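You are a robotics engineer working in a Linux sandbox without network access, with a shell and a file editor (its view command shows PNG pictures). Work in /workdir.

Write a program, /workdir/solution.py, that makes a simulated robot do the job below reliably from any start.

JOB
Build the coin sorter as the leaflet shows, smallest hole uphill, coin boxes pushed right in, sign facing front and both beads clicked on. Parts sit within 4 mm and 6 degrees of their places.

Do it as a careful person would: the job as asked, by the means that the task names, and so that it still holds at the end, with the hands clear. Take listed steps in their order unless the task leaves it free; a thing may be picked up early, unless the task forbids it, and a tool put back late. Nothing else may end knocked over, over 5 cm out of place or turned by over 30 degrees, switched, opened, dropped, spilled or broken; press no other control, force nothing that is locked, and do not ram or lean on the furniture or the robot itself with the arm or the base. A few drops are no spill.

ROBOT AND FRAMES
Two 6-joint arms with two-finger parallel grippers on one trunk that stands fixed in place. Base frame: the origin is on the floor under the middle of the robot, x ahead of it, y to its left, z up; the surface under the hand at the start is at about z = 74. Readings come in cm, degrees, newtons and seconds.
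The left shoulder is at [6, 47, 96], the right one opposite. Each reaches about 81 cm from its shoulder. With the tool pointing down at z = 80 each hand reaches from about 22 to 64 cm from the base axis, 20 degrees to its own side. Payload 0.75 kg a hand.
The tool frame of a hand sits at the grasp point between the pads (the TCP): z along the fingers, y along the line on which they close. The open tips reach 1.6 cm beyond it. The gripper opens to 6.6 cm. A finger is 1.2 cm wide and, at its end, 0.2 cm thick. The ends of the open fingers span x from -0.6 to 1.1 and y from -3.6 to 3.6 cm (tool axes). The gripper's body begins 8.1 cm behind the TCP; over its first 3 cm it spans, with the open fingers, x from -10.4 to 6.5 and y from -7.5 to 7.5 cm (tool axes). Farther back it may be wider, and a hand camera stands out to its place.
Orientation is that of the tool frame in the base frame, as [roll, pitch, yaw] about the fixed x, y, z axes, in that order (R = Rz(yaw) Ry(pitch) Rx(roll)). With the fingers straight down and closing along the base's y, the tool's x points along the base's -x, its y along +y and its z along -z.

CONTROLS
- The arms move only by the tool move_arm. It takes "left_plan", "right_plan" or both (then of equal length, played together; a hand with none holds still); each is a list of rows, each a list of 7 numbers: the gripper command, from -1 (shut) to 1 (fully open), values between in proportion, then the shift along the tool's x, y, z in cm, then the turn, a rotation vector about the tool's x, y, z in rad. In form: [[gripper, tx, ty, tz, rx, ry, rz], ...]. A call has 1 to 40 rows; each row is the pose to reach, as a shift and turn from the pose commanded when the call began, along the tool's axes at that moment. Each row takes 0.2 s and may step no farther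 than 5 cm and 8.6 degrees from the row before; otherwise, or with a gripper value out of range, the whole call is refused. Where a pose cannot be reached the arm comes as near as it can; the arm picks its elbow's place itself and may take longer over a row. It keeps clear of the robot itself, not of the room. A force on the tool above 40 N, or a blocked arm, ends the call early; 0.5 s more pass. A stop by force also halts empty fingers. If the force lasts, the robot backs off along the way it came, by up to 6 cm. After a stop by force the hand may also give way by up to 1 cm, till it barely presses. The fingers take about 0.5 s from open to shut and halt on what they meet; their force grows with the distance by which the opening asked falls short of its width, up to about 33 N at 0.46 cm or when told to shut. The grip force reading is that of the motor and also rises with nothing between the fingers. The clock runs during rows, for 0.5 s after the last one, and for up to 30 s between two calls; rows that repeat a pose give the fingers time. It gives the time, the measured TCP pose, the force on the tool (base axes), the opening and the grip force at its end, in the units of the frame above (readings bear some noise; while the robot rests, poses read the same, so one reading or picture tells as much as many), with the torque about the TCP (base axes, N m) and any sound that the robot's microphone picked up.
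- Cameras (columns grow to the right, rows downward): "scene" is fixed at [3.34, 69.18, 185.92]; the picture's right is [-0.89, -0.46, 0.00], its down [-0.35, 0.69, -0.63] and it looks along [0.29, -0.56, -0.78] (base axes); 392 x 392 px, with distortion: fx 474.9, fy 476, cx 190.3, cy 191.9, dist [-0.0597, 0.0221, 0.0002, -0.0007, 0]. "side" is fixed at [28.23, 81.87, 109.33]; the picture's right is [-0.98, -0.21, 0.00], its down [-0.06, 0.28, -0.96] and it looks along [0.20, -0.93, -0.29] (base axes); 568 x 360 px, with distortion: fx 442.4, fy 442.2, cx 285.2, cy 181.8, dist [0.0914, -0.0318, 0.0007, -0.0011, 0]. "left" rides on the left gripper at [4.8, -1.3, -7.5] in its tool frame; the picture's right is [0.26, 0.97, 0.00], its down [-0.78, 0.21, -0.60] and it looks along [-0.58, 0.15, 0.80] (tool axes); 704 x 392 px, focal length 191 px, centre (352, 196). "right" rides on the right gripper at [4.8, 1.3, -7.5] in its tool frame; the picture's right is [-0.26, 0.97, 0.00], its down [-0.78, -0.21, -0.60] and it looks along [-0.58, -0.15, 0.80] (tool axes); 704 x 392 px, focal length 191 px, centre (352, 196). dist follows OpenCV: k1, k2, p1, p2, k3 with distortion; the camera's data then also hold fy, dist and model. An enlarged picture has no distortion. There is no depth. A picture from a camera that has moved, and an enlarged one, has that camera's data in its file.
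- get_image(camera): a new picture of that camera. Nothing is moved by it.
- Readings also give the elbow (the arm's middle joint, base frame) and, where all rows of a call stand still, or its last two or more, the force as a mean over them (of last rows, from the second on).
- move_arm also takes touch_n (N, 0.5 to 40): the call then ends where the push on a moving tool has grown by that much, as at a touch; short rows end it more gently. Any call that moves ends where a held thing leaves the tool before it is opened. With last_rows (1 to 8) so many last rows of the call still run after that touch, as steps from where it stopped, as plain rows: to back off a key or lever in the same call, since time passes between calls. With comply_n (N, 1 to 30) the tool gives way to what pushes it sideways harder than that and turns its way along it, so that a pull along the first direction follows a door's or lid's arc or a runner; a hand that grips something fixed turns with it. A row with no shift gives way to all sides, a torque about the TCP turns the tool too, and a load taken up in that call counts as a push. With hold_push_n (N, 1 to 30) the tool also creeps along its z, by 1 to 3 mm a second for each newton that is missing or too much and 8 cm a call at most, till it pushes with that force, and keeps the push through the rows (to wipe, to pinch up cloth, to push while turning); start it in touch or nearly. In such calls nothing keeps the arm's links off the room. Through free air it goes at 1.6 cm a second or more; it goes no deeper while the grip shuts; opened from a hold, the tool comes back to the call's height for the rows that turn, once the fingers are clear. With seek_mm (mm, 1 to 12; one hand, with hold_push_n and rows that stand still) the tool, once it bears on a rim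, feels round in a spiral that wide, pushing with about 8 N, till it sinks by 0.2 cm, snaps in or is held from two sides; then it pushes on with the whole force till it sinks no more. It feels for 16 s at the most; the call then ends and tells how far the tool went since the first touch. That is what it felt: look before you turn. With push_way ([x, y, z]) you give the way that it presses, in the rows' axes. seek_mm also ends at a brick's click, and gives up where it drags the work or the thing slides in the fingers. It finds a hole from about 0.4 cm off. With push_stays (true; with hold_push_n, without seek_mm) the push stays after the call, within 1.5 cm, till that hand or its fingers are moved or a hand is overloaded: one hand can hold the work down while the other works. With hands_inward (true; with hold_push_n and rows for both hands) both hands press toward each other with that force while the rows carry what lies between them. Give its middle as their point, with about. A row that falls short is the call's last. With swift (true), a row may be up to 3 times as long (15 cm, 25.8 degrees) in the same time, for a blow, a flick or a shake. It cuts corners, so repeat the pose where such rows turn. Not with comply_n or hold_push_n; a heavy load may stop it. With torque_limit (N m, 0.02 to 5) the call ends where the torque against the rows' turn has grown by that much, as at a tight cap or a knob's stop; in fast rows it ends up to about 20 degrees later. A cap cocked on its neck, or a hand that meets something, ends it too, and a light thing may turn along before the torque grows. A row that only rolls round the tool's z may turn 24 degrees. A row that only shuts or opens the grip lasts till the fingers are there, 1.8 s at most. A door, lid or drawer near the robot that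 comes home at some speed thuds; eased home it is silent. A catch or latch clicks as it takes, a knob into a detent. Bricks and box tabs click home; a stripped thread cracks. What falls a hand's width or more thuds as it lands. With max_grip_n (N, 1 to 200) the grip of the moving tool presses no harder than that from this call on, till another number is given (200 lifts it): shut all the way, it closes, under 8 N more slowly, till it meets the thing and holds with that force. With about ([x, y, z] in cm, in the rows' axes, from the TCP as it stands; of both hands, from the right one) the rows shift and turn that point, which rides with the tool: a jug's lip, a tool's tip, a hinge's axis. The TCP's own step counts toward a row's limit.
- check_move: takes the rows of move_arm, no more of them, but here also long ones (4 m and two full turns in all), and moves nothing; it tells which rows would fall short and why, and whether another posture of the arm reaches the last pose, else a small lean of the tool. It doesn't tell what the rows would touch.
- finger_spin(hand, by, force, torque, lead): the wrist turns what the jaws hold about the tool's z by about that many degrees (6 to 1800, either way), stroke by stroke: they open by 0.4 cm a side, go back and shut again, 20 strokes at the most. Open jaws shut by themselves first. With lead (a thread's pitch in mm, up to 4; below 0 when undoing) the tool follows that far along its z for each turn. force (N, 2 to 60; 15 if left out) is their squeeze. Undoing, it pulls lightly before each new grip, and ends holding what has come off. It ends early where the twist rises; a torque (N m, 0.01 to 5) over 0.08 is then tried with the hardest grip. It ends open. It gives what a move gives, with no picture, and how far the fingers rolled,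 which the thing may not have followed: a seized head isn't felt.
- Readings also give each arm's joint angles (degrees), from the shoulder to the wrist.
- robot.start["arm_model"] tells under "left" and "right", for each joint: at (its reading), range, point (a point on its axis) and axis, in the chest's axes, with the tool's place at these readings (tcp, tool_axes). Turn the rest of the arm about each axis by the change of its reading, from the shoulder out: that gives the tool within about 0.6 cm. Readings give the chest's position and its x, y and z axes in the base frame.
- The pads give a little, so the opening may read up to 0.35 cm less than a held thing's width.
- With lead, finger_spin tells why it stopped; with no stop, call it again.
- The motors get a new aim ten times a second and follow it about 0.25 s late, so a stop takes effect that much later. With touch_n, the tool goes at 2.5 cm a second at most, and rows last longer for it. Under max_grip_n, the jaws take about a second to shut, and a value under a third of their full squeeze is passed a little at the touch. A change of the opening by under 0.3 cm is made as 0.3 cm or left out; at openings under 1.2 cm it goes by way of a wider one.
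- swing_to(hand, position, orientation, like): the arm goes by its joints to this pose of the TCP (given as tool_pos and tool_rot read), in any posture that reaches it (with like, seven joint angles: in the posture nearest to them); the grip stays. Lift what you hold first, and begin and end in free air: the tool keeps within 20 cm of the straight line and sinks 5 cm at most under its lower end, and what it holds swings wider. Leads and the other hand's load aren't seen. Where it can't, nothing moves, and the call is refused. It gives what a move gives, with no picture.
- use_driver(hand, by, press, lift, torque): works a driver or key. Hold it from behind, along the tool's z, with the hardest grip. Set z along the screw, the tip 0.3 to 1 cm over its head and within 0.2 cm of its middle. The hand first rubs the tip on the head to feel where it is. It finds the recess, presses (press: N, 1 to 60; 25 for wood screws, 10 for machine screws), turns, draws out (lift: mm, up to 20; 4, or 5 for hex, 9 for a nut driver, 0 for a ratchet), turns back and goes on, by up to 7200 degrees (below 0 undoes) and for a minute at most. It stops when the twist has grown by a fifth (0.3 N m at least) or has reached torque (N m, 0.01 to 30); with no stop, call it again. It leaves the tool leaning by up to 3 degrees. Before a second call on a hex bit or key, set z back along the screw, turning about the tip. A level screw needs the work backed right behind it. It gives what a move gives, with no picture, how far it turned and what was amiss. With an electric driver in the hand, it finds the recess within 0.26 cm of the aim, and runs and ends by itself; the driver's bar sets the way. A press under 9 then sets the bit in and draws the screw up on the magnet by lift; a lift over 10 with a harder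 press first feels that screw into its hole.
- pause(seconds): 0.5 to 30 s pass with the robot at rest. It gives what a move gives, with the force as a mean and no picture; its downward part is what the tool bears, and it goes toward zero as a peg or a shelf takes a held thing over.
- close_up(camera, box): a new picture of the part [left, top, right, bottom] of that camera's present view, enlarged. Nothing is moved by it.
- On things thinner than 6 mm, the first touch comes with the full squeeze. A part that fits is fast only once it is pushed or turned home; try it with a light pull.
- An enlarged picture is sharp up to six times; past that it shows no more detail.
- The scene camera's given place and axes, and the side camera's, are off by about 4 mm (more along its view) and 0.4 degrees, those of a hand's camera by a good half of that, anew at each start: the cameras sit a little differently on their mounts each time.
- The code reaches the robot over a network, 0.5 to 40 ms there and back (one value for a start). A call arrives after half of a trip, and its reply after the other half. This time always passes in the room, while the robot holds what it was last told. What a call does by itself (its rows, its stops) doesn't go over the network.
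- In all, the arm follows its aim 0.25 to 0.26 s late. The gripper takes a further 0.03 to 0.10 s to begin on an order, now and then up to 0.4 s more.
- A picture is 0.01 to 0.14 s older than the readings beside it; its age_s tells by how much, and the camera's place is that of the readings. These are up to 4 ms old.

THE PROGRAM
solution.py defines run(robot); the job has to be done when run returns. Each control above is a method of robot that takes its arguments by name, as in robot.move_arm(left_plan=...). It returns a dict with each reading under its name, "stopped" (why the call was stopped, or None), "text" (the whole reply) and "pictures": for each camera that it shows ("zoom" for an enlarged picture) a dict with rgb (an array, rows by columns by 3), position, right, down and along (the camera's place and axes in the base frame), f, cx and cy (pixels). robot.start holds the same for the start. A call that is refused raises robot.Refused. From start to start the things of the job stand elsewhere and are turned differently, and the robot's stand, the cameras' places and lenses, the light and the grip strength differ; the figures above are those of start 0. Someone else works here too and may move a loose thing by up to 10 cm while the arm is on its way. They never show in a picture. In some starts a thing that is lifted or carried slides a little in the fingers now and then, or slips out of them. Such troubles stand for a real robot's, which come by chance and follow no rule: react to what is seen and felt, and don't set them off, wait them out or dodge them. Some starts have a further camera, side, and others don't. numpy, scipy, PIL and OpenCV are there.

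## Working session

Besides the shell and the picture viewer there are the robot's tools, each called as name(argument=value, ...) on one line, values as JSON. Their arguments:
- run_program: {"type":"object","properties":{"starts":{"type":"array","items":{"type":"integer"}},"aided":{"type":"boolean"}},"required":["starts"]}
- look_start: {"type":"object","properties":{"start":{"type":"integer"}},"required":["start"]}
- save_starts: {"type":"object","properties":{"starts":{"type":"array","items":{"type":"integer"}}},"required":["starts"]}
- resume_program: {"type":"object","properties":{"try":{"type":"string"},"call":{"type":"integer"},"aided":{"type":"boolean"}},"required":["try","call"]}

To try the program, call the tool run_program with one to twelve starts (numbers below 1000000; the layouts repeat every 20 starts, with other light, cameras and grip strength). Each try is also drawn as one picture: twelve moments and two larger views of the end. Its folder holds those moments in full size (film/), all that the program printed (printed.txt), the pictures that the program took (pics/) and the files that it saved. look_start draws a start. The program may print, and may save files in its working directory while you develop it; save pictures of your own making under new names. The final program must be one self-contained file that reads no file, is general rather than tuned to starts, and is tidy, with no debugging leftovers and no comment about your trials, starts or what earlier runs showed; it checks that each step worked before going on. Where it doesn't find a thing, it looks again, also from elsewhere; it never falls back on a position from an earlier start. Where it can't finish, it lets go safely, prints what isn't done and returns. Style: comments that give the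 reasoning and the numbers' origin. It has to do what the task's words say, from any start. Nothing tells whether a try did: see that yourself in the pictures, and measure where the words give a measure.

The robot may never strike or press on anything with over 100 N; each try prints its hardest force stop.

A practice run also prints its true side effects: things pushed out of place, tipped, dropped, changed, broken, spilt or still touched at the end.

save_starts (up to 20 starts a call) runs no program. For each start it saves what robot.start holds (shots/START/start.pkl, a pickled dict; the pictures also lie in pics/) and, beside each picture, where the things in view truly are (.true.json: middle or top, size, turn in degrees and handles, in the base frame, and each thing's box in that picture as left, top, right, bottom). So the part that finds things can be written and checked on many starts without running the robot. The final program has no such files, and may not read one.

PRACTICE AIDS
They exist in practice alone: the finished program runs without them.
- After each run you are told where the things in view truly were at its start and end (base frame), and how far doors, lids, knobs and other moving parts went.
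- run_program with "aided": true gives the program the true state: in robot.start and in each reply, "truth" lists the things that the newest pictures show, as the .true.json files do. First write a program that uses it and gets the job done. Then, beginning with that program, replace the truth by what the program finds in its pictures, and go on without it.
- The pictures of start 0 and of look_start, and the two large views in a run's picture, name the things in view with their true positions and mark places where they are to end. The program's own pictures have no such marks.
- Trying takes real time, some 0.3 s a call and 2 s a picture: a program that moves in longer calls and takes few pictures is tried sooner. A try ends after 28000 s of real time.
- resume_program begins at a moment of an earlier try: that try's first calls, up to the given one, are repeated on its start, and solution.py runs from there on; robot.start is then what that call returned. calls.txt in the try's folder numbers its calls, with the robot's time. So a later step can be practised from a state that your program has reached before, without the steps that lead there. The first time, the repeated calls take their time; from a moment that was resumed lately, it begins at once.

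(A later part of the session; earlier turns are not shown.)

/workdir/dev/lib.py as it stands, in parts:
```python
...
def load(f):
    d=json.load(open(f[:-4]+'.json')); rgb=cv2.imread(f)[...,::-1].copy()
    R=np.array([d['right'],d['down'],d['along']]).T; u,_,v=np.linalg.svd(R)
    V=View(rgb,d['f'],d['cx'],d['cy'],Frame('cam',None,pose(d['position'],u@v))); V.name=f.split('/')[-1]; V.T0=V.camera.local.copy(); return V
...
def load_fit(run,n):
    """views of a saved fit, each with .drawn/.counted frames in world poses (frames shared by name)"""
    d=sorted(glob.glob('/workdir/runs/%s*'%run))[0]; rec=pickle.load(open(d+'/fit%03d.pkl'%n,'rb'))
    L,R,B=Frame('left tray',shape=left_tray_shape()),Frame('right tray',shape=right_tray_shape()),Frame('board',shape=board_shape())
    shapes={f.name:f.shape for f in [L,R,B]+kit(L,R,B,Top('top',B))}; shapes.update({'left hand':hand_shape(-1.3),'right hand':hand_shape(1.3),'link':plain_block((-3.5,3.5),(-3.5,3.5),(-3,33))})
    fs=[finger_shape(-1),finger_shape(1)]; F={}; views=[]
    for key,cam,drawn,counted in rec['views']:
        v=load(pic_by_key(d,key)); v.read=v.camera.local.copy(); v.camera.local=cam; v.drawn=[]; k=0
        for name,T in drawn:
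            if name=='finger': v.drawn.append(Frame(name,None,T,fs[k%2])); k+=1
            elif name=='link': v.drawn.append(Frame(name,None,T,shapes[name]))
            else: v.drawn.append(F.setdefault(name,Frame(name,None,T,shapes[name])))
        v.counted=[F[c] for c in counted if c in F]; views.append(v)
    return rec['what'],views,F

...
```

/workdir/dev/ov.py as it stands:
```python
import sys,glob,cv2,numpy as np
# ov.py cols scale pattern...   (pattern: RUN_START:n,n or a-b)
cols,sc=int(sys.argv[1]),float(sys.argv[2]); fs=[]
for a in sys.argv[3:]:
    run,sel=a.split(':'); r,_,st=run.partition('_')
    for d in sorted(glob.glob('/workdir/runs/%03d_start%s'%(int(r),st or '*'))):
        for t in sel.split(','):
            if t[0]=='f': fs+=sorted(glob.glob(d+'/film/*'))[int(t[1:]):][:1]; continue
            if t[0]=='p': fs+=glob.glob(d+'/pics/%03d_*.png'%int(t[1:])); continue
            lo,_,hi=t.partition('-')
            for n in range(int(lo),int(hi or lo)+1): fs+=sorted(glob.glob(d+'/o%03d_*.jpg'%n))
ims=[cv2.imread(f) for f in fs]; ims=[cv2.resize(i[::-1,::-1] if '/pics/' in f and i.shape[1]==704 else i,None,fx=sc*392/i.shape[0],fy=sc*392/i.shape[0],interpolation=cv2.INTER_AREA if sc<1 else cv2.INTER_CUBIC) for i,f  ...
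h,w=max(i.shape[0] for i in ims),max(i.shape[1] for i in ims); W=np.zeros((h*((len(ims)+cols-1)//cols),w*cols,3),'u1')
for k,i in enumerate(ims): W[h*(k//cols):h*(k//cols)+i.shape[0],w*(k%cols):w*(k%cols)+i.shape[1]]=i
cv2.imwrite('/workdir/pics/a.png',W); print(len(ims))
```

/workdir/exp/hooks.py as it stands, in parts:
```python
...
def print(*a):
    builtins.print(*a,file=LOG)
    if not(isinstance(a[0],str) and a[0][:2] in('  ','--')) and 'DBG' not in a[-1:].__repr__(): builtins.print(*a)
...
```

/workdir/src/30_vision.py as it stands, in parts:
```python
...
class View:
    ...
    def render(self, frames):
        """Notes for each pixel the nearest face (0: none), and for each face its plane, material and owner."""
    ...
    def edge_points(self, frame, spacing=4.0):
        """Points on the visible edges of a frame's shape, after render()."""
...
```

```bash
cd /workdir && python3 dev/s.py 043; sed -n 1,110p runs/043_start19/log.txt | cut -c1-190 | sed 's/left po\[.*//;s/right p\[.*//'; grep -c SWAY runs/043_start19/log.txt; grep -o "SWAY [-0-9.]*" runs/043_start19/log.txt | cut -d' ' -f2 | tr '\n' ' '
```

```text
043_start19 [1609 clock 2819 cpu 335] lefposRx4 rigposRx6 sigRx9[slide#466(0.7,-0.1,-1), slide#470(-0.6,0.1,1), slide#487(-0.3,-0.2,3), dbt#500] rigbeaL[dbt#534] lefbeaL[The coin sorter is built.]
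== left post right lean 45 [ 0.   0.  15.5] to [6.9 7.5 0. ]
  #371 bearing 0.84/359 right h[ 0.08 -0.37 0.12 0.6  0.31 -0.74] right t[-0.01 0.01 0.  0.  -0.  0.01]
  #372 locate left post 0.85/356 right h[-0.01 -0.04 -0.03 -0.12 -0.02 -0.07] 
  #373 bearing 0.85/346 right h[-0.02 -0.08 0.02 -0.05 0.03 -0.17] right t[-0.01 0.01 0.  -0.  -0.  -0.02]
  #374 locate left post 0.85/338 right h[-0.04 0.02 0.01 0.05 0.12 -0.04] 
pinch miss [-0.01  0.04  0.03]
opening 0.66
stations [array([-5.17, 22.38, 19.13]), array([-31.09,   1.51,  27.61])]
  #375 bearing 0.77/329 left ha[-0.84 0.13 0.8  0.49 0.88 -0.47] board[-0.01 0.03 0.  -0.  -0.  0.04] SWAY -0.51
  #376 bearing 0.78/738 left ha[-0.26 0.29 -0.01 0.95 0.46 -0.71] board[-0.01 -0.01 -0.  0.  -0.  0.03] SWAY -0.43
  #377 search left post 0.90/426 right h[ 0.6 -0.38 -0.58 1.85 0.66 -1.21] pads[-0.06 -0.01 0.02 0.09 -0.62 0.09] left post 0.90/349
  #378 work left post 0.83/3168 right h[ 0.04 -0.14 0.01 -0.32 0.01 0.01] pads[ 0.  -0.02 -0.02 -0.07 0.01 0.01] left post 0.90/346
  #379 bearing 0.89/734 left ha[ 0.02 -0.1 -0.02 -0.12 -0.14 0.22] board[ 0.02 0.04 -0.  -0.  0.  -0.03] SWAY -0.42
  #380 bearing 0.80/338 left ha[-0.18 0.09 0.04 0.15 0.37 0.05] board[-0.04 0.05 -0.  -0.  -0.  0.18] SWAY -0.50
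  #381 search left post 0.89/405 right h[ 0.07 -0.05 0.08 -0.22 -0.05 0.92] pads[ 0.09 -0.  -0.06 0.2 -0.58 0.09] left post 0.89/358
  #382 work left post 0.84/3107 right h[ 0.02 -0.1 -0.05 -0.26 0.09 0.15] pads[-0.04 -0.01 0.05 0.28 -0.1  0.17] left post 0.89/358
  #383 bearing 0.78/341 left ha[-0.  0.03 -0.07 0.05 0.11 0.02] board[-0.01 -0.02 -0.  -0.  -0.  0.06] SWAY -0.49
  #384 bearing 0.89/780 left ha[-0.03 -0.01 -0.07 -0.12 0.05 -0.08] board[ 0.01 0.01 -0.  -0.  -0.  -0.13] SWAY -0.46
  #385 work left post 0.86/3156 right h[-0.07 0.14 0.1  0.28 -0.  -0.53] pads[ 0.01 0.01 -0.09 0.02 0.5 -0.09] left post 0.92/345
settled [[0.06 0.03 0.14]]
 in 2.9 [0.28 0.17 0.56]
  #386 bearing 0.89/783 left ha[-0.01 -0.  -0.01 -0.04 0.01 0.05] board[ 0.01 0.02 -0.  -0.  -0.  0.06] SWAY -0.44
  #387 bearing 0.82/349 left ha[-0.1  0.09 0.05 0.09 0.15 -0.2 ] board[-0.05 0.04 -0.  -0.  -0.  0.06] SWAY -0.47
  #388 work left post 0.85/3193 right h[ 0.04 0.05 -0.06 0.01 0.13 0.19] pads[-0.  -0.02 0.05 0.2 -0.5  0.2 ] left post 0.90/346
settled [[-0.04  0.03  0.02]]
 in 2.9 [0.24 0.27 0.54]
  #389 bearing 0.81/353 left ha[ 0.01 0.  0.02 0.01 0.02 -0.01] board[-0.  0.01 0.  0.  -0.  -0.03] SWAY -0.50
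  #390 bearing 0.89/773 left ha[-0.02 0.04 -0.04 -0.05 0.11 -0.12] board[ 0.  -0.02 -0.  0.  -0.  -0.05] SWAY -0.45
  #391 work left post 0.85/3231 right h[ 0.  -0.03 0.14 0.01 0.05 0.16] pads[ 0.  -0.01 0.01 -0.3 -0.15 0.28] left post 0.90/374
settled [[-0.01 -0.04 -0.02]]
 in 2.9 [0.31 0.13 0.42]
  #392 bearing 0.89/771 left ha[-0.  -0.  -0.01 0.06 0.06 -0.04] board[ 0.03 0.  -0.  0.  -0.  0.06] SWAY -0.43
  #393 bearing 0.80/350 left ha[-0.02 0.02 0.  0.07 0.02 -0.07] board[-0.13 0.09 -0.  -0.  -0.  0.08] SWAY -0.46
  #394 search left post 0.88/475 right h[ 0.03 0.14 -0.04 -0.12 0.19 0.06] pads[ 0.03 0.01 -0.11 -0.3  0.29 0.24] left post 0.87/378
  #395 work left post 0.84/3237 right h[-0.04 0.02 -0.  -0.11 0.05 -0.33] pads[-0.03 0.  0.03 -0.3  0.04 0.27] left post 0.88/374
settled [[0.05 0.04 0.04]]
 in 2.9 [-0.13  0.06 -0.15]
 in 1.93 [-0.2  -0.01 -0.18]
 in 0.97 [-0.47 -0.18 -0.35]
 in 0.0 [-0.14 -0.04  0.11]
  #396 bearing 0.79/451 left ha[-0.02 -0.  -0.01 0.09 0.07 -0.04] board[ 0.02 0.04 -0.  -0.  -0.  0.11] SWAY -0.52
  #397 bearing 0.88/892 left ha[-0.02 0.01 -0.05 0.02 0.01 -0.06] board[ 0.1 -0.1 -0.  0. -0. -0.2] SWAY -0.45
  #398 search left post 0.89/536 right h[-0.04 -0.09 -0.05 0.35 -0.24 -0.17] pads[ 0.05 0.02 -0.02 -0.38 0.16 0.3 ] left post 0.87/235
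  #399 work left post 0.83/3308 right h[-0.01 -0.03 -0.01 0.13 0.18 -0.07] pads[-0.06 -0.  0.08 -0.36 -0.16 0.35] left post 0.90/237
seen [ 0.03 0.01 0.04 -0.23 -0.4 -0.05]
  #400 bearing 0.88/951 left ha[ 0.  -0.01 -0.01 -0.  -0.  0.02] board[ 0.06 0.04 -0.  -0.  0.  -0.01] SWAY -0.51
  #401 bearing 0.84/566 left ha[-0.14 0.19 0.06 0.08 0.19 -0.23] board[-0.1  0.05 -0.  -0.  -0.  0.18] SWAY -0.49
  #402 bearing 0.91/453 right h[ 0.03 0.08 -0.01 -0.25 0.39 0.03] board[ 0.  -0.  0.  0.  -0.  -0.01] SWAY -0.53
  #403 check left post 0.77/3486 right h[-0.01 0.02 -0.  0.15 -0.05 -0.02] 
left at [ 0.01 -0.01 0.04 -0.01 -0.33 -0.01] 0.8246979181437489
-- checkpoint 966 clock 1652 cpu 38
  #404 bearing 0.83/1050 right h[ 0.25 0.39 -0.33 1.49 -0.26 -0.79] board[ 0.01 -0.01 -0.  0.  0.  0.05] SWAY -0.56
  #405 inspect 0.86/1050 right h[-0.02 -0.12 -0.01 -0.2  0.04 -0.1 ] rib 5 0.64/58 rib 4 0.82/61 rib 3 0.90/64 rib 2 0.84/68 rib 1 0.90/52 back rail 0.83/115 front rail 0.97/210 slot block 0
== centre rib 4 right lean 1.1797991049926089 [ 43.18 -12.61  83.59] -0.5646134930195618
  #406 bearing 0.80/1232 right h[ 0.01 -0.27 -0.07 0.31 0.15 -0.38] board[ 0.  0.01 -0.  0.  -0.  -0.02] SWAY -0.53
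  #407 locate rib 4 0.81/1212 right h[ 0.01 -0.01 -0.  -0.03 -0.04 -0. ] rib 4[ 0.09 0.03 0.  0.35 -0.06 0.43] rib 4 0.92/96
  #408 bearing 0.79/1188 right h[ 0.03 -0.07 -0.01 -0.16 0.16 -0.13] board[ 0.  0.01 0.  -0.  -0.  -0.04] SWAY -0.53
  #409 locate rib 4 0.79/1227 right h[ 0.01 0.01 -0.01 0.07 -0.06 0.02] rib 4[ 0.07 0.03 0.  0.01 -0.13 0.41] rib 4 0.92/109
pinch miss [-0.03 -0.01  0.08]
opening 0.49
  #410 bearing 0.84/1214 right h[ 0.13 0.06 -0.04 0.  -0.39 -0.06] board[ 0.04 0.  0.  -0.  0.  0.03] SWAY -0.02
  #411 inspect 0.88/1201 right h[-0.09 -0.06 0.  -0.07 0.18 -0.03] rib 5 0.88/69 rib 4 0.79/72 rib 3 0.87/74 rib 2 0.86/76 rib 1 0.90/64 back rail 0.89/135 front rail 0.96/224 slot block 0.6
== right post right lean 45 [ 0.   0.  15.5] to [ 6.9 -7.5  0. ]
  #412 bearing 0.88/189 right h[-0.18 -0.17 0.03 0.26 0.29 0.33] right t[-0.02 0.  -0.  0.  -0.  0.04]
  #413 locate right post 0.89/185 right h[ 0.05 -0.  -0.05 0.09 -0.1  0.05] 
  #414 bearing 0.90/184 right h[ 0.05 -0.04 0.04 0.05 0.14 0.1 ] right t[-0.01 0.01 0.  0.  -0.  0.04]
  #415 locate right post 0.90/189 right h[ 0.06 -0.01 -0.06 0.07 -0.1 -0.06] 
pinch miss [ 0.11 -0.02  0.03]
opening 0.66
stations [array([-7.03, 32.94, 28.13]), array([-40.16,   9.51,  24.67])]
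  #416 bearing 0.76/547 left ha[ 0.04 0.14 -0.01 0.18 0.23 0.09] board[-0.01 -0.  0.  0.  -0.  0.02] SWAY 0.19
  #417 bearing 0.81/1062 left ha[ 0.03 0.25 -0.26 0.36 -0.34 -0.08] board[ 0.01 -0.01 -0.  0.  0.  0.05] SWAY -0.01
  #418 search right post 0.89/436 right h[ 0.46 -0.52 -0.26 0.35 -0.06 0.15] pads[ 0.01 -0.02 0.09 0.12 0.54 -0.05] right post 0.89/412
  #419 work right post 0.81/4328 right h[-0.06 -0.07 0.  -0.11 -0.04 -0.03] pads[-0.02 -0.03 0.04 0.09 0.14 -0.03] right post 0.90/408
  #420 bearing 0.87/1085 left ha[-0.02 -0.  -0.  0.02 0.13 0.01] board[-0.08 0.03 -0.  -0.  -0.  0.18] SWAY -0.01
  #421 bearing 0.77/575 left ha[-0.03 -0.01 0.03 0.02 0.08 -0.22] board[ 0.  0.02 0.  -0.  -0.  -0.12] SWAY 0.04
  #422 work right post 0.85/4509 right h[ 0.01 -0.15 -0.07 -0.69 -0.23 -0.17] pads[ 0.01 -0.04 -0.02 -0.02 0.05 0.09] right post 0.85/400
settled [[-0.04  0.   -0.04]]
 in 2.9 [0.32 0.2  0.41]
  #423 bearing 0.85/593 left ha[ 0.01 -0.  0.03 0.03 -0.07 -0.02] board[ 0.  0.03 0.  0.  -0.  0.02] SWAY 0.05
  #424 bearing 0.86/1091 left ha[-0.04 0.12 -0.03 0.11 0.04 -0.08] board[-0.02 -0.05 -0.  0.  -0.  0.18] SWAY 0.03
  #425 work right post 0.86/4525 right h[ 0.02 0.21 -0.08 0.66 0.15 0.11] pads[ 0.04 -0.01 -0.1  0.33 0.44 0.08] right post 0.91/393
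settled [[ 0.02  0.05 -0.07]]
 in 2.9 [0.36 0.06 0.51]
  #426 bearing 0.87/1090 left ha[-0.01 -0.  -0.01 0.04 -0.  -0.04] board[-0.01 0.01 -0.  0.  -0.  0.03] SWAY 0.03
  #427 bearing 0.85/599 left ha[-0.04 0.  0.04 0.01 0.1 -0.2 ] board[-0.01 0.03 0.  -0.  -0.  -0.11] SWAY 0.02
  #428 work right post 0.86/4484 right h[ 0.02 -0.13 0.21 0.27 0.19 -0.23] pads[-0.02 -0.03 0.02 0.1  0.66 -0.01] right post 0.89/430
settled [[ 0.05  0.04 -0.03]]
 in 2.9 [0.41 0.1  0.36]
  #429 bearing 0.85/599 left ha[ 0.  -0.  -0.  0.03 -0.05 -0.02] board[ 0.01 -0.01 0.  0.  -0.  0.02] SWAY 0.02
  #430 bearing 0.86/1047 left ha[-0.01 0.01 -0.01 0.03 -0.03 -0.04] board[ 0.03 -0.05 -0.  0.  0.  0.15] SWAY 0.02
  #431 work right post 0.86/4513 right h[ 0.01 0.05 0.2 -0.07 0.07 0.1 ] pads[-0.  -0.03 0.01 0.07 0.42 -0.05] right post 0.90/423
settled [[-0.01 -0.03 -0.1 ]]
 in 2.9 [0.06 0.1  0.22]
 in 1.93 [0.51 0.25 1.16]
  #432 bearing 0.87/1096 left ha[-0.01 0.  -0.01 0.03 -0.  -0.03] board[ 0.01 -0.01 -0.  0.  -0.  0.05] SWAY 0.02
  #433 bearing 0.85/621 left ha[-0.04 0.02 0.04 -0.07 0.11 -0.13] board[-0.02 0.02 0.  -0.  -0.  -0.07] SWAY 0.03
  #434 search right post 0.91/410 right h[-0.09 0.06 -0.35 -0.02 0.27 -0.23] pads[-0.01 -0.02 0.04 0.24 1.55 -0.19] right post 0.90/385
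  #435 work right post 0.86/4586 right h[-0.01 0.01 -0.  -0.01 -0.  0.02] pads[ 0.  -0.02 0.  0.23 -0.02 -0.17] right post 0.90/381
  #436 bearing 0.85/600 left ha[ 0.  0.  -0.01 0.09 -0.09 -0.05] board[-0.01 -0.03 -0.  0.  -0.  0.02] SWAY 0.01
  #437 bearing 0.87/1084 left ha[ 0.01 0.05 -0.05 -0.01 -0.03 -0.07] board[ 0.02 -0.03 -0.  0.  0.  0.04] SWAY 0.02
  #438 work right post 0.85/4532 right h[ 0.22 -0.1  0.29 -0.02 0.05 0.05] pads[-0.01 -0.03 0.  0.11 0.43 -0.02] right post 0.90/427
settled [[ 0.   -0.05 -0.18]]
 in 2.9 [0.09 0.15 0.15]
 in 1.93 [0.42 0.25 1.09]
  #439 bearing 0.86/1096 left ha[-0.01 -0.  -0.  0.03 0.01 -0.01] board[-0.03 0.03 -0.  0.  -0.  0.11] SWAY 0.01
  #440 bearing 0.85/625 left ha[-0.02 -0.  -0.01 -0.01 0.11 -0.01] board[ 0.01 0.06 -0.  -0.  -0.  -0.17] SWAY 0.00
  #441 work right post 0.85/4600 right h[-0.18 -0.03 -0.27 -0.39 0.1 -0.12] pads[-0.  -0.03 -0.  0.42 1.13 -0.32] right post 0.89/377
  #442 bearing 0.85/612 left ha[-0.  0.01 0.  0.06 0.04 -0.04] board[-0.04 0.  0.  -0.  -0.  0.01] SWAY -0.01
  #443 bearing 0.86/1090 left ha[ 0.02 0.07 -0.07 -0.06 0.  -0.02] board[ 0.02 -0.04 -0.  0.  0.  0.08] SWAY -0.00
122
-0.51 -0.43 -0.42 -0.50 -0.49 -0.46 -0.44 -0.47 -0.50 -0.45 -0.43 -0.46 -0.52 -0.45 -0.51 -0.49 -0.53 -0.56 -0.53 -0.53 -0.02 0.19 -0.01 -0.01 0.04 0.05 0.03 0.03 0.02 0.02 0.02 0.02 0.03 0.01 0.02 0.01 0.00 -0.01 -0.00 -0.01 -0.02 -0.02 -0.02 0.04 -0.02 0.02 0.04 0.03 0.09 0.05 -0.14 -0.18 -0.11 -0.10 -0.14 -0.18 -0.16 -0.16 -0.31 0.08 0.19 0.14 0.34 1.40 1.47 1.12 1.36 0.51 0.85 0.74 0.68 0.88 0.80 0.89 0.90 0.31 0.36 -0.10 0.06 0.12 -0.01 0.12 0.15 0.02 -0.11 -0.14 -0.07 -0.30 -0.07 -0.21 -0.17 -0.17 -0.17 -0.17 -0.17 -0.17 -0.17 -0.17 -0.17 -0.13 -0.13 -0.12 -0.12 -0.21 -0.06 -0.03 -0.13 -0.18 -0.18 -0.18 -0.18 -0.07 -0.07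 -0.07 -0.07 -0.28 -0.26 -0.26 -0.28 -0.28 -0.01 -0.05 
```

```bash
cd /workdir && awk '/^== sign/,/^== right bead/' runs/043_start19/log.txt | cut -c1-170 | head -100; python3 dev/ov.py 3 0.85 043_19:470-478
```

```text
== sign right lean 50 [ 0.  -2.   2.8] to [ 6.9   0.   13.78]
  #453 bearing 0.69/449 right h[-0.  0.23 -0.01 0.7 -0.98 -0.35] right t[ 0.01 0.  -0.  -0.  0.  0.01]
  #454 locate sign 0.79/432 right h[-0.02 0.07 0.02 0.23 0.06 0.07] sign[ 0.  -0.03 0.03 -0.1  0.09 -0.68] sign 0.91/152
  #455 bearing 0.82/270 right h[-0.02 -0.08 0.02 0.03 0.1 -0.08] right t[-0.02 -0.  -0.  0.  0.  -0.02]
  #456 locate sign 0.82/284 right h[-0.  0.01 0.01 0.06 -0.09 0.03] sign[ 0.02 -0.01 0.02 0.11 -0.15 -0.23] sign 0.93/113
pinch miss [-0.04 -0.06 -0.1 ]
opening 1.49
stations [array([-17.58,  19.07,  14.86]), array([-3.65, 27.89, 12.33])]
  #457 bearing 0.89/648 left ha[-0.02 -0.6  0.44 0.06 -0.16 -0.77] board[ 0.03 0.08 0.  -0.  0.  -0.18] SWAY -0.02
  #458 bearing 0.81/692 left ha[ 0.21 0.17 0.27 1.13 0.48 -0.64] board[-0.01 0.  0.  0.  -0.  0.03] SWAY 0.02
  #459 search sign 0.77/1372 right h[ 0.26 0.34 -0.15 -0.28 -0.47 -0.48] pads[ 0.04 0.01 -0.11 -0.77 -0.42 0.17] sign 0.75/1185
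  #460 work sign 0.83/3266 right h[-0.06 0.03 0.08 0.  0.02 -0.18] pads[-0.02 0.01 0.02 -0.81 -0.02 0.07] sign 0.78/1188
  #461 bearing 0.83/731 left ha[ 0.05 -0.  0.05 -0.06 -0.04 0.06] board[ 0.01 0.02 0.  0.  0.  -0.11] SWAY 0.04
  #462 bearing 0.89/640 left ha[ 0.09 -0.1  0.22 0.06 -0.26 -0.09] board[ 0.01 0.04 0.  0.  0.  -0.06] SWAY 0.03
  #463 work sign 0.83/3705 right h[-0.1 -0.02 0.03 -0.22 0.22 -0.01] pads[-0.09 0.01 0.04 -0.69 -0.59 -0.06] sign 0.78/1228
settled [[-0.05 -0.02  0.01]
 [-0.05 -0.02  0.03]] [-0.02  0.15  0.  ] [0.05 0.2  0.  ]
 peg [ 0.01 -0.02 -0.41]
  #464 bearing 0.89/643 left ha[-0.  0.02 -0.  0.08 0.09 -0.1 ] board[-0.11 -0.07 -0.  0.  -0.  -0.04] SWAY 0.09
  #465 bearing 0.85/713 left ha[ 0.06 0.01 0.12 0.25 -0.19 -0.03] board[-0.  0.02 0.  0.  -0.  0.11] SWAY 0.05
  #466 search sign 0.68/1450 right h[-0.01 0.08 0.12 -0.18 0.15 0. ] pads[ 0.66 -0.06 -0.09 -0.75 -0.75 0.09] sign 0.64/1234
  #467 work sign 0.81/3755 right h[-0.08 -0.  0.01 0.04 0.31 -0.01] pads[ 0.01 -0.06 -0.02 -0.71 -0.06 0.14] sign 0.70/1252
settled [[-0.02 -0.02 -0.06]
 [-0.04 -0.02 -0.11]] [0.02 0.15 0.  ] [0.08 0.13 0.  ]
 in 4.42 [0.16 0.12 0.19]
  #468 bearing 0.82/717 left ha[ 0.03 0.  0.06 0.01 0.  -0.04] board[-0.02 0.19 0.  0.  -0.  0.01] SWAY -0.14
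  #469 bearing 0.87/659 left ha[ 0.02 -0.17 0.11 -0.02 -0.03 -0.2 ] board[ 0.05 0.08 0.  -0.  0.  -0.25] SWAY -0.18
  #470 search sign 0.77/1463 right h[ 0.06 0.04 -0.07 0.25 -0.43 0.02] pads[-0.62 0.05 0.05 -0.18 0.67 -0.66] sign 0.75/1236
  #471 work sign 0.84/4047 right h[ 0.12 -0.13 0.01 -0.38 -0.38 0.2 ] pads[ 0.04 0.01 0.01 -0.17 0.4 -0.21] sign 0.81/1243
 peg [-0.01  0.08 -0.1 ]
  #472 bearing 0.90/638 left ha[ 0.01 0.  0.01 -0.03 0.05 0.02] board[-0.02 -0.02 0.  -0.  -0.  0. ] SWAY -0.11
  #473 bearing 0.85/723 left ha[-0.03 0.15 -0.14 0.15 0.27 -0.12] board[-0.07 -0.05 -0.  -0.  -0.  0.15] SWAY -0.10
  #474 search sign 0.61/1465 right h[ 0.21 0.13 0.16 0.19 -1.39 0.08] pads[ 0.05 0.01 0.15 -0.43 1.37 -0.13] sign 0.58/1260
  #475 search sign 0.61/1467 right h[ 0.02 0.  -0.04 0.01 -0.16 -0.12] pads[-0.01 0.  0.05 -0.47 0.12 -0.05] sign 0.58/1261
  #476 work sign 0.79/3714 right h[-0.02 -0.02 0.04 -0.06 0.12 -0.04] pads[-0.  0.01 -0.04 -0.79 -0.29 -0.05] sign 0.63/1257
settled [[-0.01  0.    0.1 ]
 [-0.01  0.    0.14]] [0.05 0.28 0.  ] [0.1  0.44 0.  ]
 in 4.42 [0.07 0.17 0.08]
  #477 bearing 0.84/726 left ha[ 0.05 -0.01 0.2  0.04 -0.15 -0.06] board[ 0.  0.06 0.  0.  -0.  0.03] SWAY -0.14
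  #478 bearing 0.86/665 left ha[-0.07 -0.13 0.12 0.11 0.36 -0.51] board[ 0.  0.08 0.  -0.  -0.  -0.28] SWAY -0.18
  #479 search sign 0.77/1448 right h[-0.28 0.07 -0.15 0.05 1.36 -0.1 ] pads[-0.13 0.04 -0.09 0.02 -1.33 -0.58] sign 0.76/1226
  #480 work sign 0.85/4101 right h[-0.  -0.02 0.03 -0.  0.03 0.19] pads[ 0.09 0.01 -0.06 0.  0.36 -0.11] sign 0.84/1222
 peg [ 0.03  0.03 -0.03]
  #481 bearing 0.89/643 left ha[ 0.11 -0.03 0.01 -0.17 -0.35 0.33] board[ 0.04 -0.02 0.  0.  0.  0.07] SWAY -0.16
  #482 bearing 0.85/724 left ha[-0.  0.1 -0.09 0.27 0.09 0.02] board[-0.04 -0.03 -0.  0.  -0.  0.2 ] SWAY -0.16
  #483 search sign 0.66/1459 right h[ 0.22 -0.03 0.16 0.03 -1.09 -0.04] pads[ 0.04 0.01 0.11 -0.23 0.98 -0.18] sign 0.63/1235
  #484 work sign 0.81/3752 right h[-0.06 -0.05 0.05 -0.17 0.23 -0.03] pads[-0.03 0.02 -0.05 -0.73 -0.57 -0.02] sign 0.71/1228
settled [[0.16 0.07 0.25]
 [0.15 0.07 0.33]] [0.09 0.37 0.  ] [0.11 0.49 0.  ]
 in 4.42 [0.36 0.41 0.68]
  #485 bearing 0.79/712 left ha[ 0.01 -0.04 0.27 -0.07 -0.09 -0.08] board[ 0.01 0.1  0.  -0.  -0.  -0.03] SWAY -0.31
  #486 bearing 0.79/662 left ha[ 0.06 0.01 0.04 0.21 0.17 -0.22] board[ 0.01 -0.13 0.  0.  -0.  -0.34] SWAY 0.08
  #487 search sign 0.68/1493 right h[-0.22 0.14 0.16 0.23 0.24 -0.33] pads[-0.29 0.1 -0.21 0.71 3.39 -1.28] sign 0.65/1274
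  #488 work sign 0.85/4030 right h[ 0.03 -0.01 -0.18 0.18 0.2  0.32] pads[0.16 0.  0.12 0.03 0.35 0.02] sign 0.83/1276
 peg [0.05 0.05 0.48]
  #489 bearing 0.88/630 left ha[ 0.17 0.07 0.08 0.14 -0.35 0.12] board[-0.  -0.05 0.  0.  0.  0.18] SWAY 0.19
  #490 bearing 0.84/736 left ha[ 0.01 0.02 -0.06 0.01 -0.02 0.04] board[-0.08 -0.31 -0.  0.  0.  0.31] SWAY 0.14
  #491 work sign 0.85/3692 right h[ 0.03 0.07 -0.19 0.01 0.56 -0.17] pads[ 0.12 -0.  0.04 -0.18 -0.29 -0.01] sign 0.80/1208
settled [[0.01 0.02 0.04]
 [0.02 0.02 0.09]] [0.34 0.65 0.  ] [0.07 0.3  0.  ]
 peg [ 0.01 -0.04 -0.5 ]
 splay 0.650554571874121 0.2955872929570793 -0.41748363945852085
settled [[-0.04  0.03 -0.09]
 [-0.04  0.03 -0.12]] [0.34 0.65 0.  ] [0.07 0.3  0.  ]
  #492 bearing 0.81/714 left ha[-0.05 0.01 -0.12 0.07 -0.04 -0.05] board[-0.06 -0.34 -0.  0.  -0.  0.12] SWAY 0.34
  #493 bearing 0.73/632 left ha[ 0.41 0.16 -0.19 0.07 -0.08 -0.45] board[ 0.07 -0.19 0.  0.  0.  -0.23] SWAY 1.40
  #494 work sign 0.67/3699 right h[-0.1 -0.03 0.07 0.28 -0.47 0.32] pads[ 0.08 0.02 -0.02 -0.31 0.53 -0.13] sign 0.75/1186
settled [[-0.   -0.05  0.09]
 [ 0.01 -0.05  0.09]] [0.34 0.62 0.  ] [0.15 0.22 0.  ]
 in 4.42 [0.13 0.21 0.47]
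  #495 bearing 0.71/594 left ha[ 0.03 0.01 0.03 0.1  0.07 -0.08] board[-0.03 -0.03 0.  0.  -0.  0.06] SWAY 1.47
  #496 bearing 0.75/710 left ha[ 0.07 0.01 -0.03 0.09 0.14 -0.05] board[-0.03 -0.42 0.  0.  -0.  0.22] SWAY 1.12
  #497 search sign 0.66/1436 right h[ 0.03 0.2 -0.2 -0.25 0.28 -0.7 ] pads[-0.37 0.03 0.32 0.13 -0.44 -0.43] sign 0.64/1243
  #498 work sign 0.67/3793 right h[ 0.04 -0.04 -0.08 -0.03 -0.01 0.12] pads[ 0.11 -0.02 -0.08 -0.34 0.49 0.28] sign 0.72/1250
 peg [ 0.04 -0.05 -0.06]
 splay 0.6119768878391039 0.7741376915008491 -0.3210804018308726
settled [[-0.    0.04 -0.03]
 [ 0.02  0.04 -0.03]] [0.25 0.61 0.  ] [0.11 0.77 0.  ]
  #499 bearing 0.73/683 left ha[-0.04 0.01 -0.09 0.07 0.1 -0.05] board[-0.01 -0.27 -0.  -0.  -0.  0.04] SWAY 1.36
  #500 bearing doubtful 0.72/602 left ha[-0.27 -0.31 0.4  0.97 -0.13 -0.93] board[-0.03 0.26 0.  -0.  -0.  -0.16] SWAY 0.51
  #501 bearing 0.75/604 left ha[ 0.11 -0.01 0.16 0.68 0.24 -0.58] board[-0.14 1.04 0.  0.  -0.  -0.33] SWAY 0.85
  #502 search sign 0.66/1482 right h[-0.05 -0.03 0.49 -0.55 -0.58 0.21] pads[ 0.08 -0.05 -0.01 -0.29 0.71 0.52] sign 0.63/1261
  #503 work sign 0.69/3709 right h[-0.16 0.17 -0.04 0.53 0.6  0.05] pads[-0.04 -0.05 0.  -0.28 -0.08 0.57] sign 0.65/1263
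settled [[-0.02  0.04 -0.08]
 [-0.05  0.04 -0.04]] [-0.07  0.8   0.  ] [-0.07  0.87  0.  ]
 in 4.42 [ 0.11 -0.07  0.16]
  #504 bearing 0.85/604 left ha[ 0.02 -0.01 0.02 0.13 -0.37 0.02] board[0.01 0.  0.  0.  0.  0.06] SWAY 0.74
  #505 bearing 0.82/677 left ha[ 0.28 0.02 -0.11 0.26 -0.31 -0.03] board[ 0.  -0.13 0.  0.  -0.  0.05] SWAY 0.68
  #506 search sign 0.67/1411 right h[ 0.13 0.05 -0.19 0.04 0.4 -0.01] pads[-0.49 0.06 -0.07 0.42 -0.62 -0.55] sign 0.64/1202
  #507 work sign 0.78/3880 right h[ 0.  -0.03 -0.04 -0.07 0.18 0.05] pads[ 0.13 0.04 -0.04 0.31 0.23 -0.36] sign 0.69/1195
 in 3.32 [-0.11 -0.06  0.06]
 in 2.21 [-0.09  0.09  0.14]
  #508 bearing 0.82/702 left ha[-0.04 -0.  -0.06 -0.03 0.12 0.06] board[ 0.03 -0.11 -0.  -0.  0.  0.07] SWAY 0.88
  #509 bearing 0.78/652 left ha[ 0.22 -0.05 0.07 0.4 -0.35 -0.32] board[ 0.06 -0.03 0.  0.  0.  -0.07] SWAY 0.80
  #510 work sign 0.78/4260 right h[ 0.17 -0.15 -0.01 -0.09 -0.38 0.44] pads[ 0.08 0.05 0.  -0.49 -0.11 -0.19] sign 0.75/1230
 in 1.11 [-0.1   0.11  0.33]
 in 0.0 [-0.    0.11  0.24]
  #511 bearing 0.81/667 left ha[-0.01 -0.01 -0.04 -0.18 0.12 0.02] board[ 0.1 -0.05 -0.  -0.  0.  -1.24] SWAY 0.89
  #512 bearing 0.78/713 left ha[ 0.16 0.09 -0.03 0.16 -0.23 -0.15] board[-0.03 -0.06 0.  0.  -0.  0.06] SWAY 0.90
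  #513 search sign 0.78/1426 right h[-0.25 0.13 -0.01 0.03 0.68 -0.16] pads[ 0.23 0.01 0.06 0.01 -0.45 -0.2 ] sign 0.78/1186
39
```

View /workdir/pics/a.png

```text
read_image /workdir/pics/a.png failed: ret.returncode=1, ret.stderr=b'convert: the picture is 1794x4329 pixels; each side may be at most 4096\n'
```

```bash
cd /workdir && python3 - <<'EOF'
import cv2,numpy as np
fs=['o%03d_%d.jpg'%(n,k) for n,k in ((463,0),(463,1),(463,2),(463,3),(463,4),(463,5),(463,6),(493,0),(492,0))]
ims=[cv2.imread('runs/043_start19/'+f) for f in fs]; ims=[cv2.resize(i,(634,353),interpolation=cv2.INTER_AREA) for i in ims]
cv2.imwrite('pics/a.png',np.vstack([np.hstack(ims[i:i+3]) for i in (0,3,6)]))
EOF
```

```text
(no output)
```

View /workdir/pics/a.png

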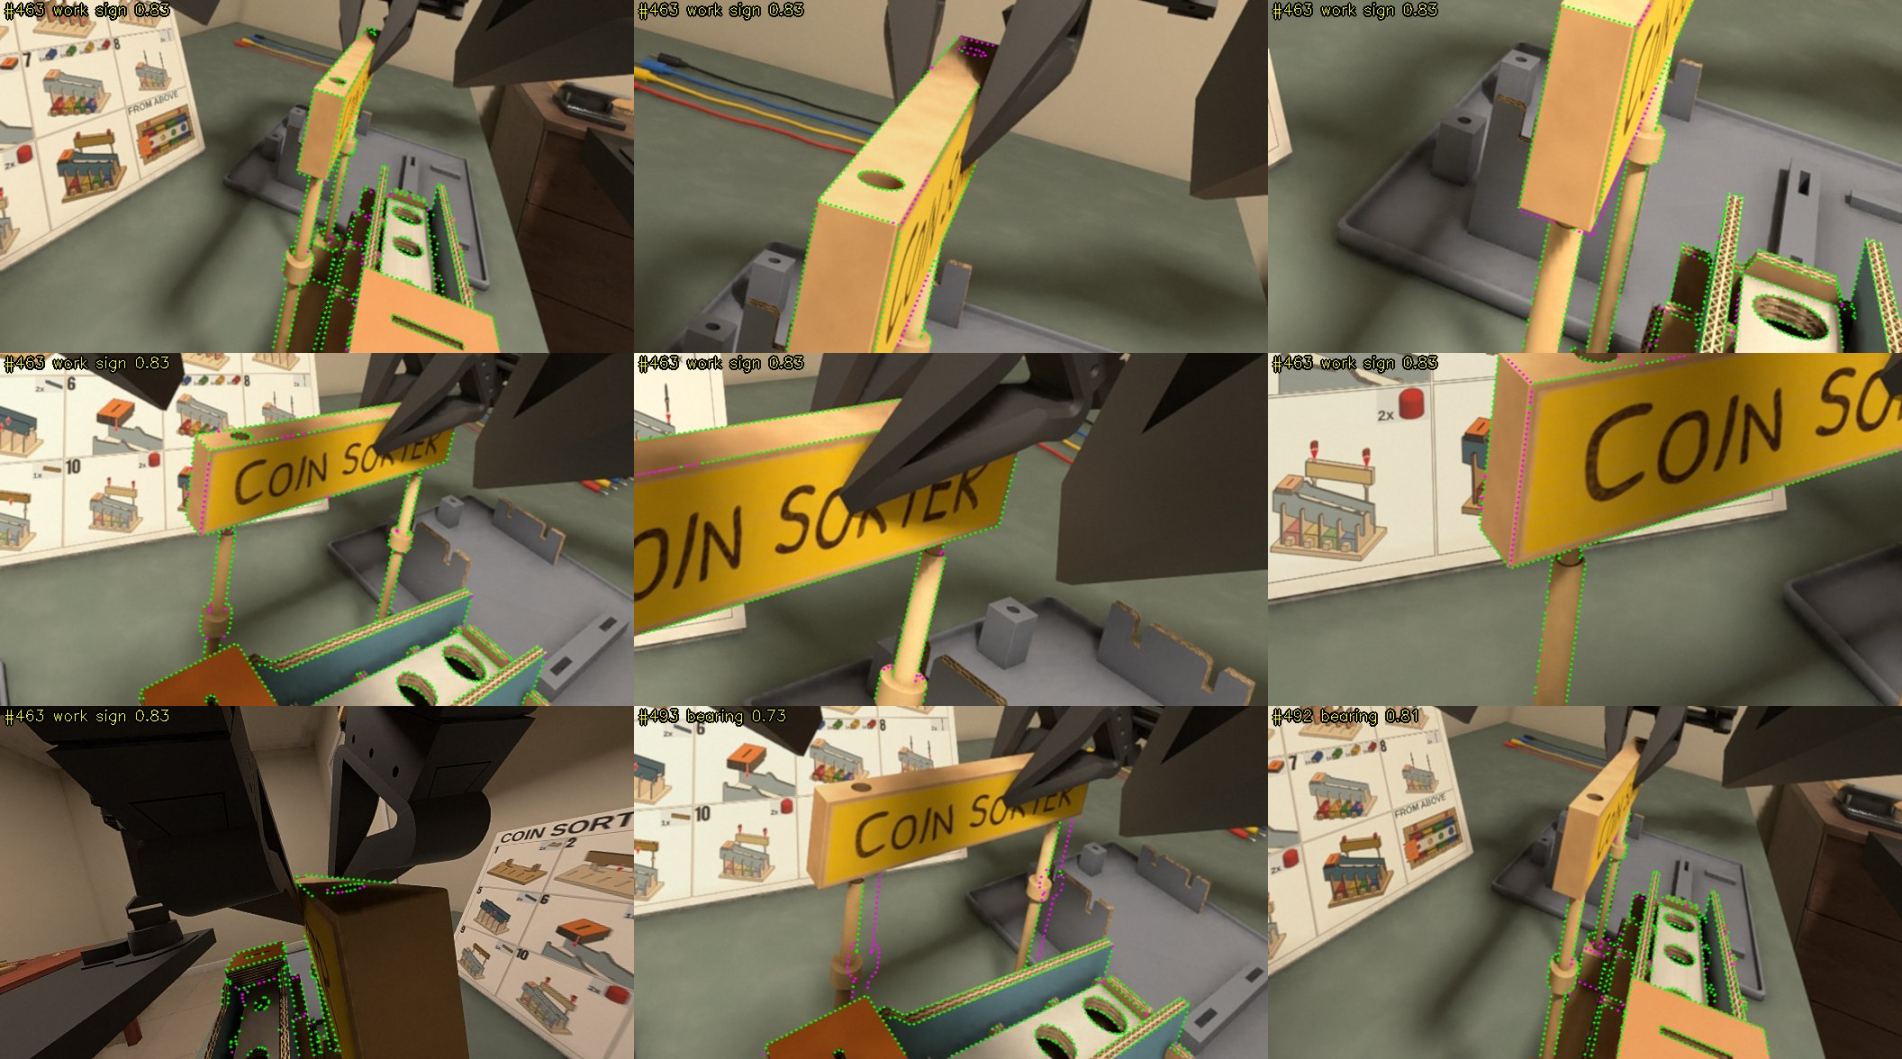

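```bash
cd /workdir && python3 dev/s.py 036 038 042 | cut -c1-420; cat > dev/t21.py <<'EOF'
import sys; sys.path.insert(0,'dev')
from lib import *
import os,collections
run=sys.argv[1]; d=glob.glob('runs/%s*'%run)[0]; seen=collections.OrderedDict()
for f in sorted(glob.glob(d+'/fit*.pkl')):
    n=int(f[-7:-4]); what=pickle.load(open(f,'rb'))['what']
    if not what.startswith(('check','inspect','locate rib')) or n<int(sys.argv[2]): continue
    w,views,F=load_fit(run,n); out=[]
    for v in views:
        if F['board'] not in v.counted: continue
        v.render(v.drawn); out.append(int(v.edge_points(F['board']).weight.sum()))
    print(n,what,out)
EOF
python3 dev/t21.py 042_start14 130
```

```text
036_start1 [1656 clock 2777 cpu 454] rib5Rx2 rib4Rx2 rib3Lx2[slide#109(0.6,0.2,1), slide#113(-0.7,-0.2,0)] rigposRx10 sigRx10[slide#459(0.1,-0.1,-5)] rigbeaL[dbt#504] lefbeaL[The coin sorter is built.]
036_start12 [1495 clock 2640 cpu 406] start[!!the board did not follow the hand., !!the board did not follow the hand.] stowalRx2 rib3Lx4 rib1Lx2 sigRx8[slide#470(-0.5,-0.4,1)] lefbeaR[slide#521(0.1,-0.1,4), The coin sorter is built.]
036_start14 [766 clock 1355 cpu 199] stowalRx2 rib4Lx2 slobloL[dbt#204, !!the board is not where it was.] yelboxL[!!the yellow box is not where it was., !!crash NameError: cannot access free variable fit where it is not associated with a value i]
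036_start15 [517 clock 928 cpu 138] rib5Rx2 slobloL[!!the slot block is not where it was., !!crash NameError: cannot access free variable fit where it is not associated with a value i]
036_start3 [738 clock 1310 cpu 235] stowalRx2 rib5Lx2 yelboxL[!!the yellow box is not where it was., !!crash NameError: cannot access free variable fit where it is not associated with a value i]
036_start8 [1365 clock 2424 cpu 370] rib5Rx2 rib4Lx2 rib1Lx2 slobloLx2 sigRx2 lefbeaR[The coin sorter is built.]
038_start0 [1253 clock 2161 cpu 341] rib5Lx2 greboxL[!!the red box is not where it was.] sigRx4[slide#394(0.3,0.2,4), dbt#424] lefbeaL[The coin sorter is built.]
038_start11 [1568 clock 2666 cpu 398] rib5Lx3 rib2L[slide#130(0.3,-0.4,-0)] yelboxL[dbt#328] redboxLx2[dbt#348, !!the board is not where it was.] lefposRx7 rigposRx9 sigRx2 lefbeaL[slide#526(-0.0,-0.2,4), slide#534(-0.4,-0.4,-0), The coin sorter is built.]
038_start13 [1402 clock 2445 cpu 377] rib3Lx3 rib2Lx2 rigposRx8 sigRx3[slide#419(-0.1,0.8,3), slide#423(0.4,-0.4,-0)] lefbeaL[The coin sorter is built.]
038_start14 [559 clock 985 cpu 147] bluboxL[!!the blue box is not where it was., !!no arm can bring the blue box to its place., !!no arm can bring the blue box to its place., !!no arm can bring the blue box to its place., !!no arm can bring the blue box to its place., !!no arm can bring the blue box to its place., !!the blue box could not be brought to its place, Not done: blue box, yellow box, red box,]
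038_start15 [1471 clock 2583 cpu 393] rib3Lx3[slide#95(0.6,0.2,1), slide#99(-0.7,-0.2,1)] rib1Lx3 redboxL[dbt#391] sigRx3[dbt#464, !!the board is not where it was.] sigRx3[slide#478(-0.5,-0.3,0)] rigbeaR[dbt#499] lefbeaL[dbt#523, The coin sorter is built.]
038_start16 [711 clock 1335 cpu 182] stowalRx3 rib5Rx2 rib4Lx2 rib4Rx2 rib3Lx3[slide#124(0.6,0.2,1), slide#128(-0.6,-0.3,-0)] rib2Lx2[slide#161(0.3,-0.5,-0)] greboxL[!!the green box is not where it was.] greboxL[!!the green box is not where it was.] greboxL[!!the green box is not where it was.] greboxL[!!the green box is not where it was.] greboxL[!!the green box is not where it was.] greboxL[!!the green box is not w
038_start17 [1287 clock 2241 cpu 377] rib3Lx2 rib2L[slide#125(0.3,-0.5,-1)] greboxR[dbt#254] rigposRx2 sigRx6[dbt#393] lefbeaL[dbt#469, slide#472(0.0,-0.3,6), slide#480(-0.4,-0.3,-1), The coin sorter is built.]
038_start2 [1271 clock 2209 cpu 363] rib5Lx2[slide#24(0.6,0.2,-2)] rib4Rx2 bacraiR[slide#161(0.1,0.2,4)] sigRx4[slide#390(0.5,0.1,2)] lefbeaL[slide#466(0.0,0.1,-4), slide#471(-0.0,-0.0,4), The coin sorter is built.]
042_start14 [1657 clock 2870 cpu 482] rib4Lx2 rib2Lx2 yelboxL[dbt#343, dbt#345] redboxLx2[dbt#364, !!the board is not where it was.] lefposRx2 rigposRx11[slide#448(-0.0,0.0,3), !!the right post does not go in.] sigRx4[dbt#504, !!the board is not where it was.] sigRx4 rigbeaR[dbt#546] lefbeaL[slide#580(-0.1,-0.2,5), slide#584(0.0,0.0,5), dbt#594, !!the board is not where it was.] lefbeaL[dbt#615, The coin sorter is bu
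042_start16 [1664 clock 2727 cpu 511] greboxL[slide#32(0.0,0.3,-3)] rib2L[slide#145(0.3,-0.5,-0)] greboxL[slide#235(0.3,0.3,14)] yelboxL[dbt#345] redboxLx2[dbt#363, !!the board is not where it was., dbt#385] lefposRx5 sigRx19[dbt#484, slide#494(-0.1,-0.0,-4), !!the sign does not go in.] rigbeaR[slide#591(-0.2,0.1,5)] lefbeaLx3[dbt#614, slide#621(-0.0,0.6,-3), !!the left bead does not go right in., dbt#646, dbt#652, s
042_start18 [1223 clock 2194 cpu 350] rib5Rx2 bacraiR[slide#178(0.1,0.6,4)] sigRx3 lefbeaR[The coin sorter is built.]
042_start19 [846 clock 1432 cpu 213] start[!!the board did not follow the hand.] rib5Rx2 ramR[dbt#178, dbt#182] redboxL[dbt#366] lefposRx20[!!the left post does not go in., !!the left post does not go in., !!the right arm cannot reach., !!the right arm cannot reach., !!the right arm cannot reach., !!the right arm cannot reach., !!the left post could not be brought to its place, Not done: left post, right post, sign, 
131 check rib 3 [156, 251]
133 locate rib 2 []
135 locate rib 2 []
151 check rib 2 [91, 319, 172]
153 locate rib 1 []
155 locate rib 1 []
166 check rib 1 [48, 129]
182 check ramp [191, 44]
197 check back rail [117, 60]
212 check front rail [245, 150]
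227 check slot block [0, 16]
250 check green box [114, 238]
273 check green box [103, 239]
297 check blue box [79, 157]
320 check blue box [86, 159]
347 check yellow box [87, 171]
386 check red box [69, 127]
409 check left post [63, 165, 8, 42, 0]
471 check right post [7, 23, 41, 96, 0]
543 check sign [11, 0, 13, 0, 0, 0, 12]
567 check right bead [0, 0, 0, 0, 0]
570 check right bead [0, 0, 0]
573 check right bead [0, 0, 0]
619 check left bead [0, 0, 0, 0, 0]
622 check left bead [0, 0, 0]
625 check left bead [0, 0, 0]
627 inspect [157]
629 inspect [148]
```

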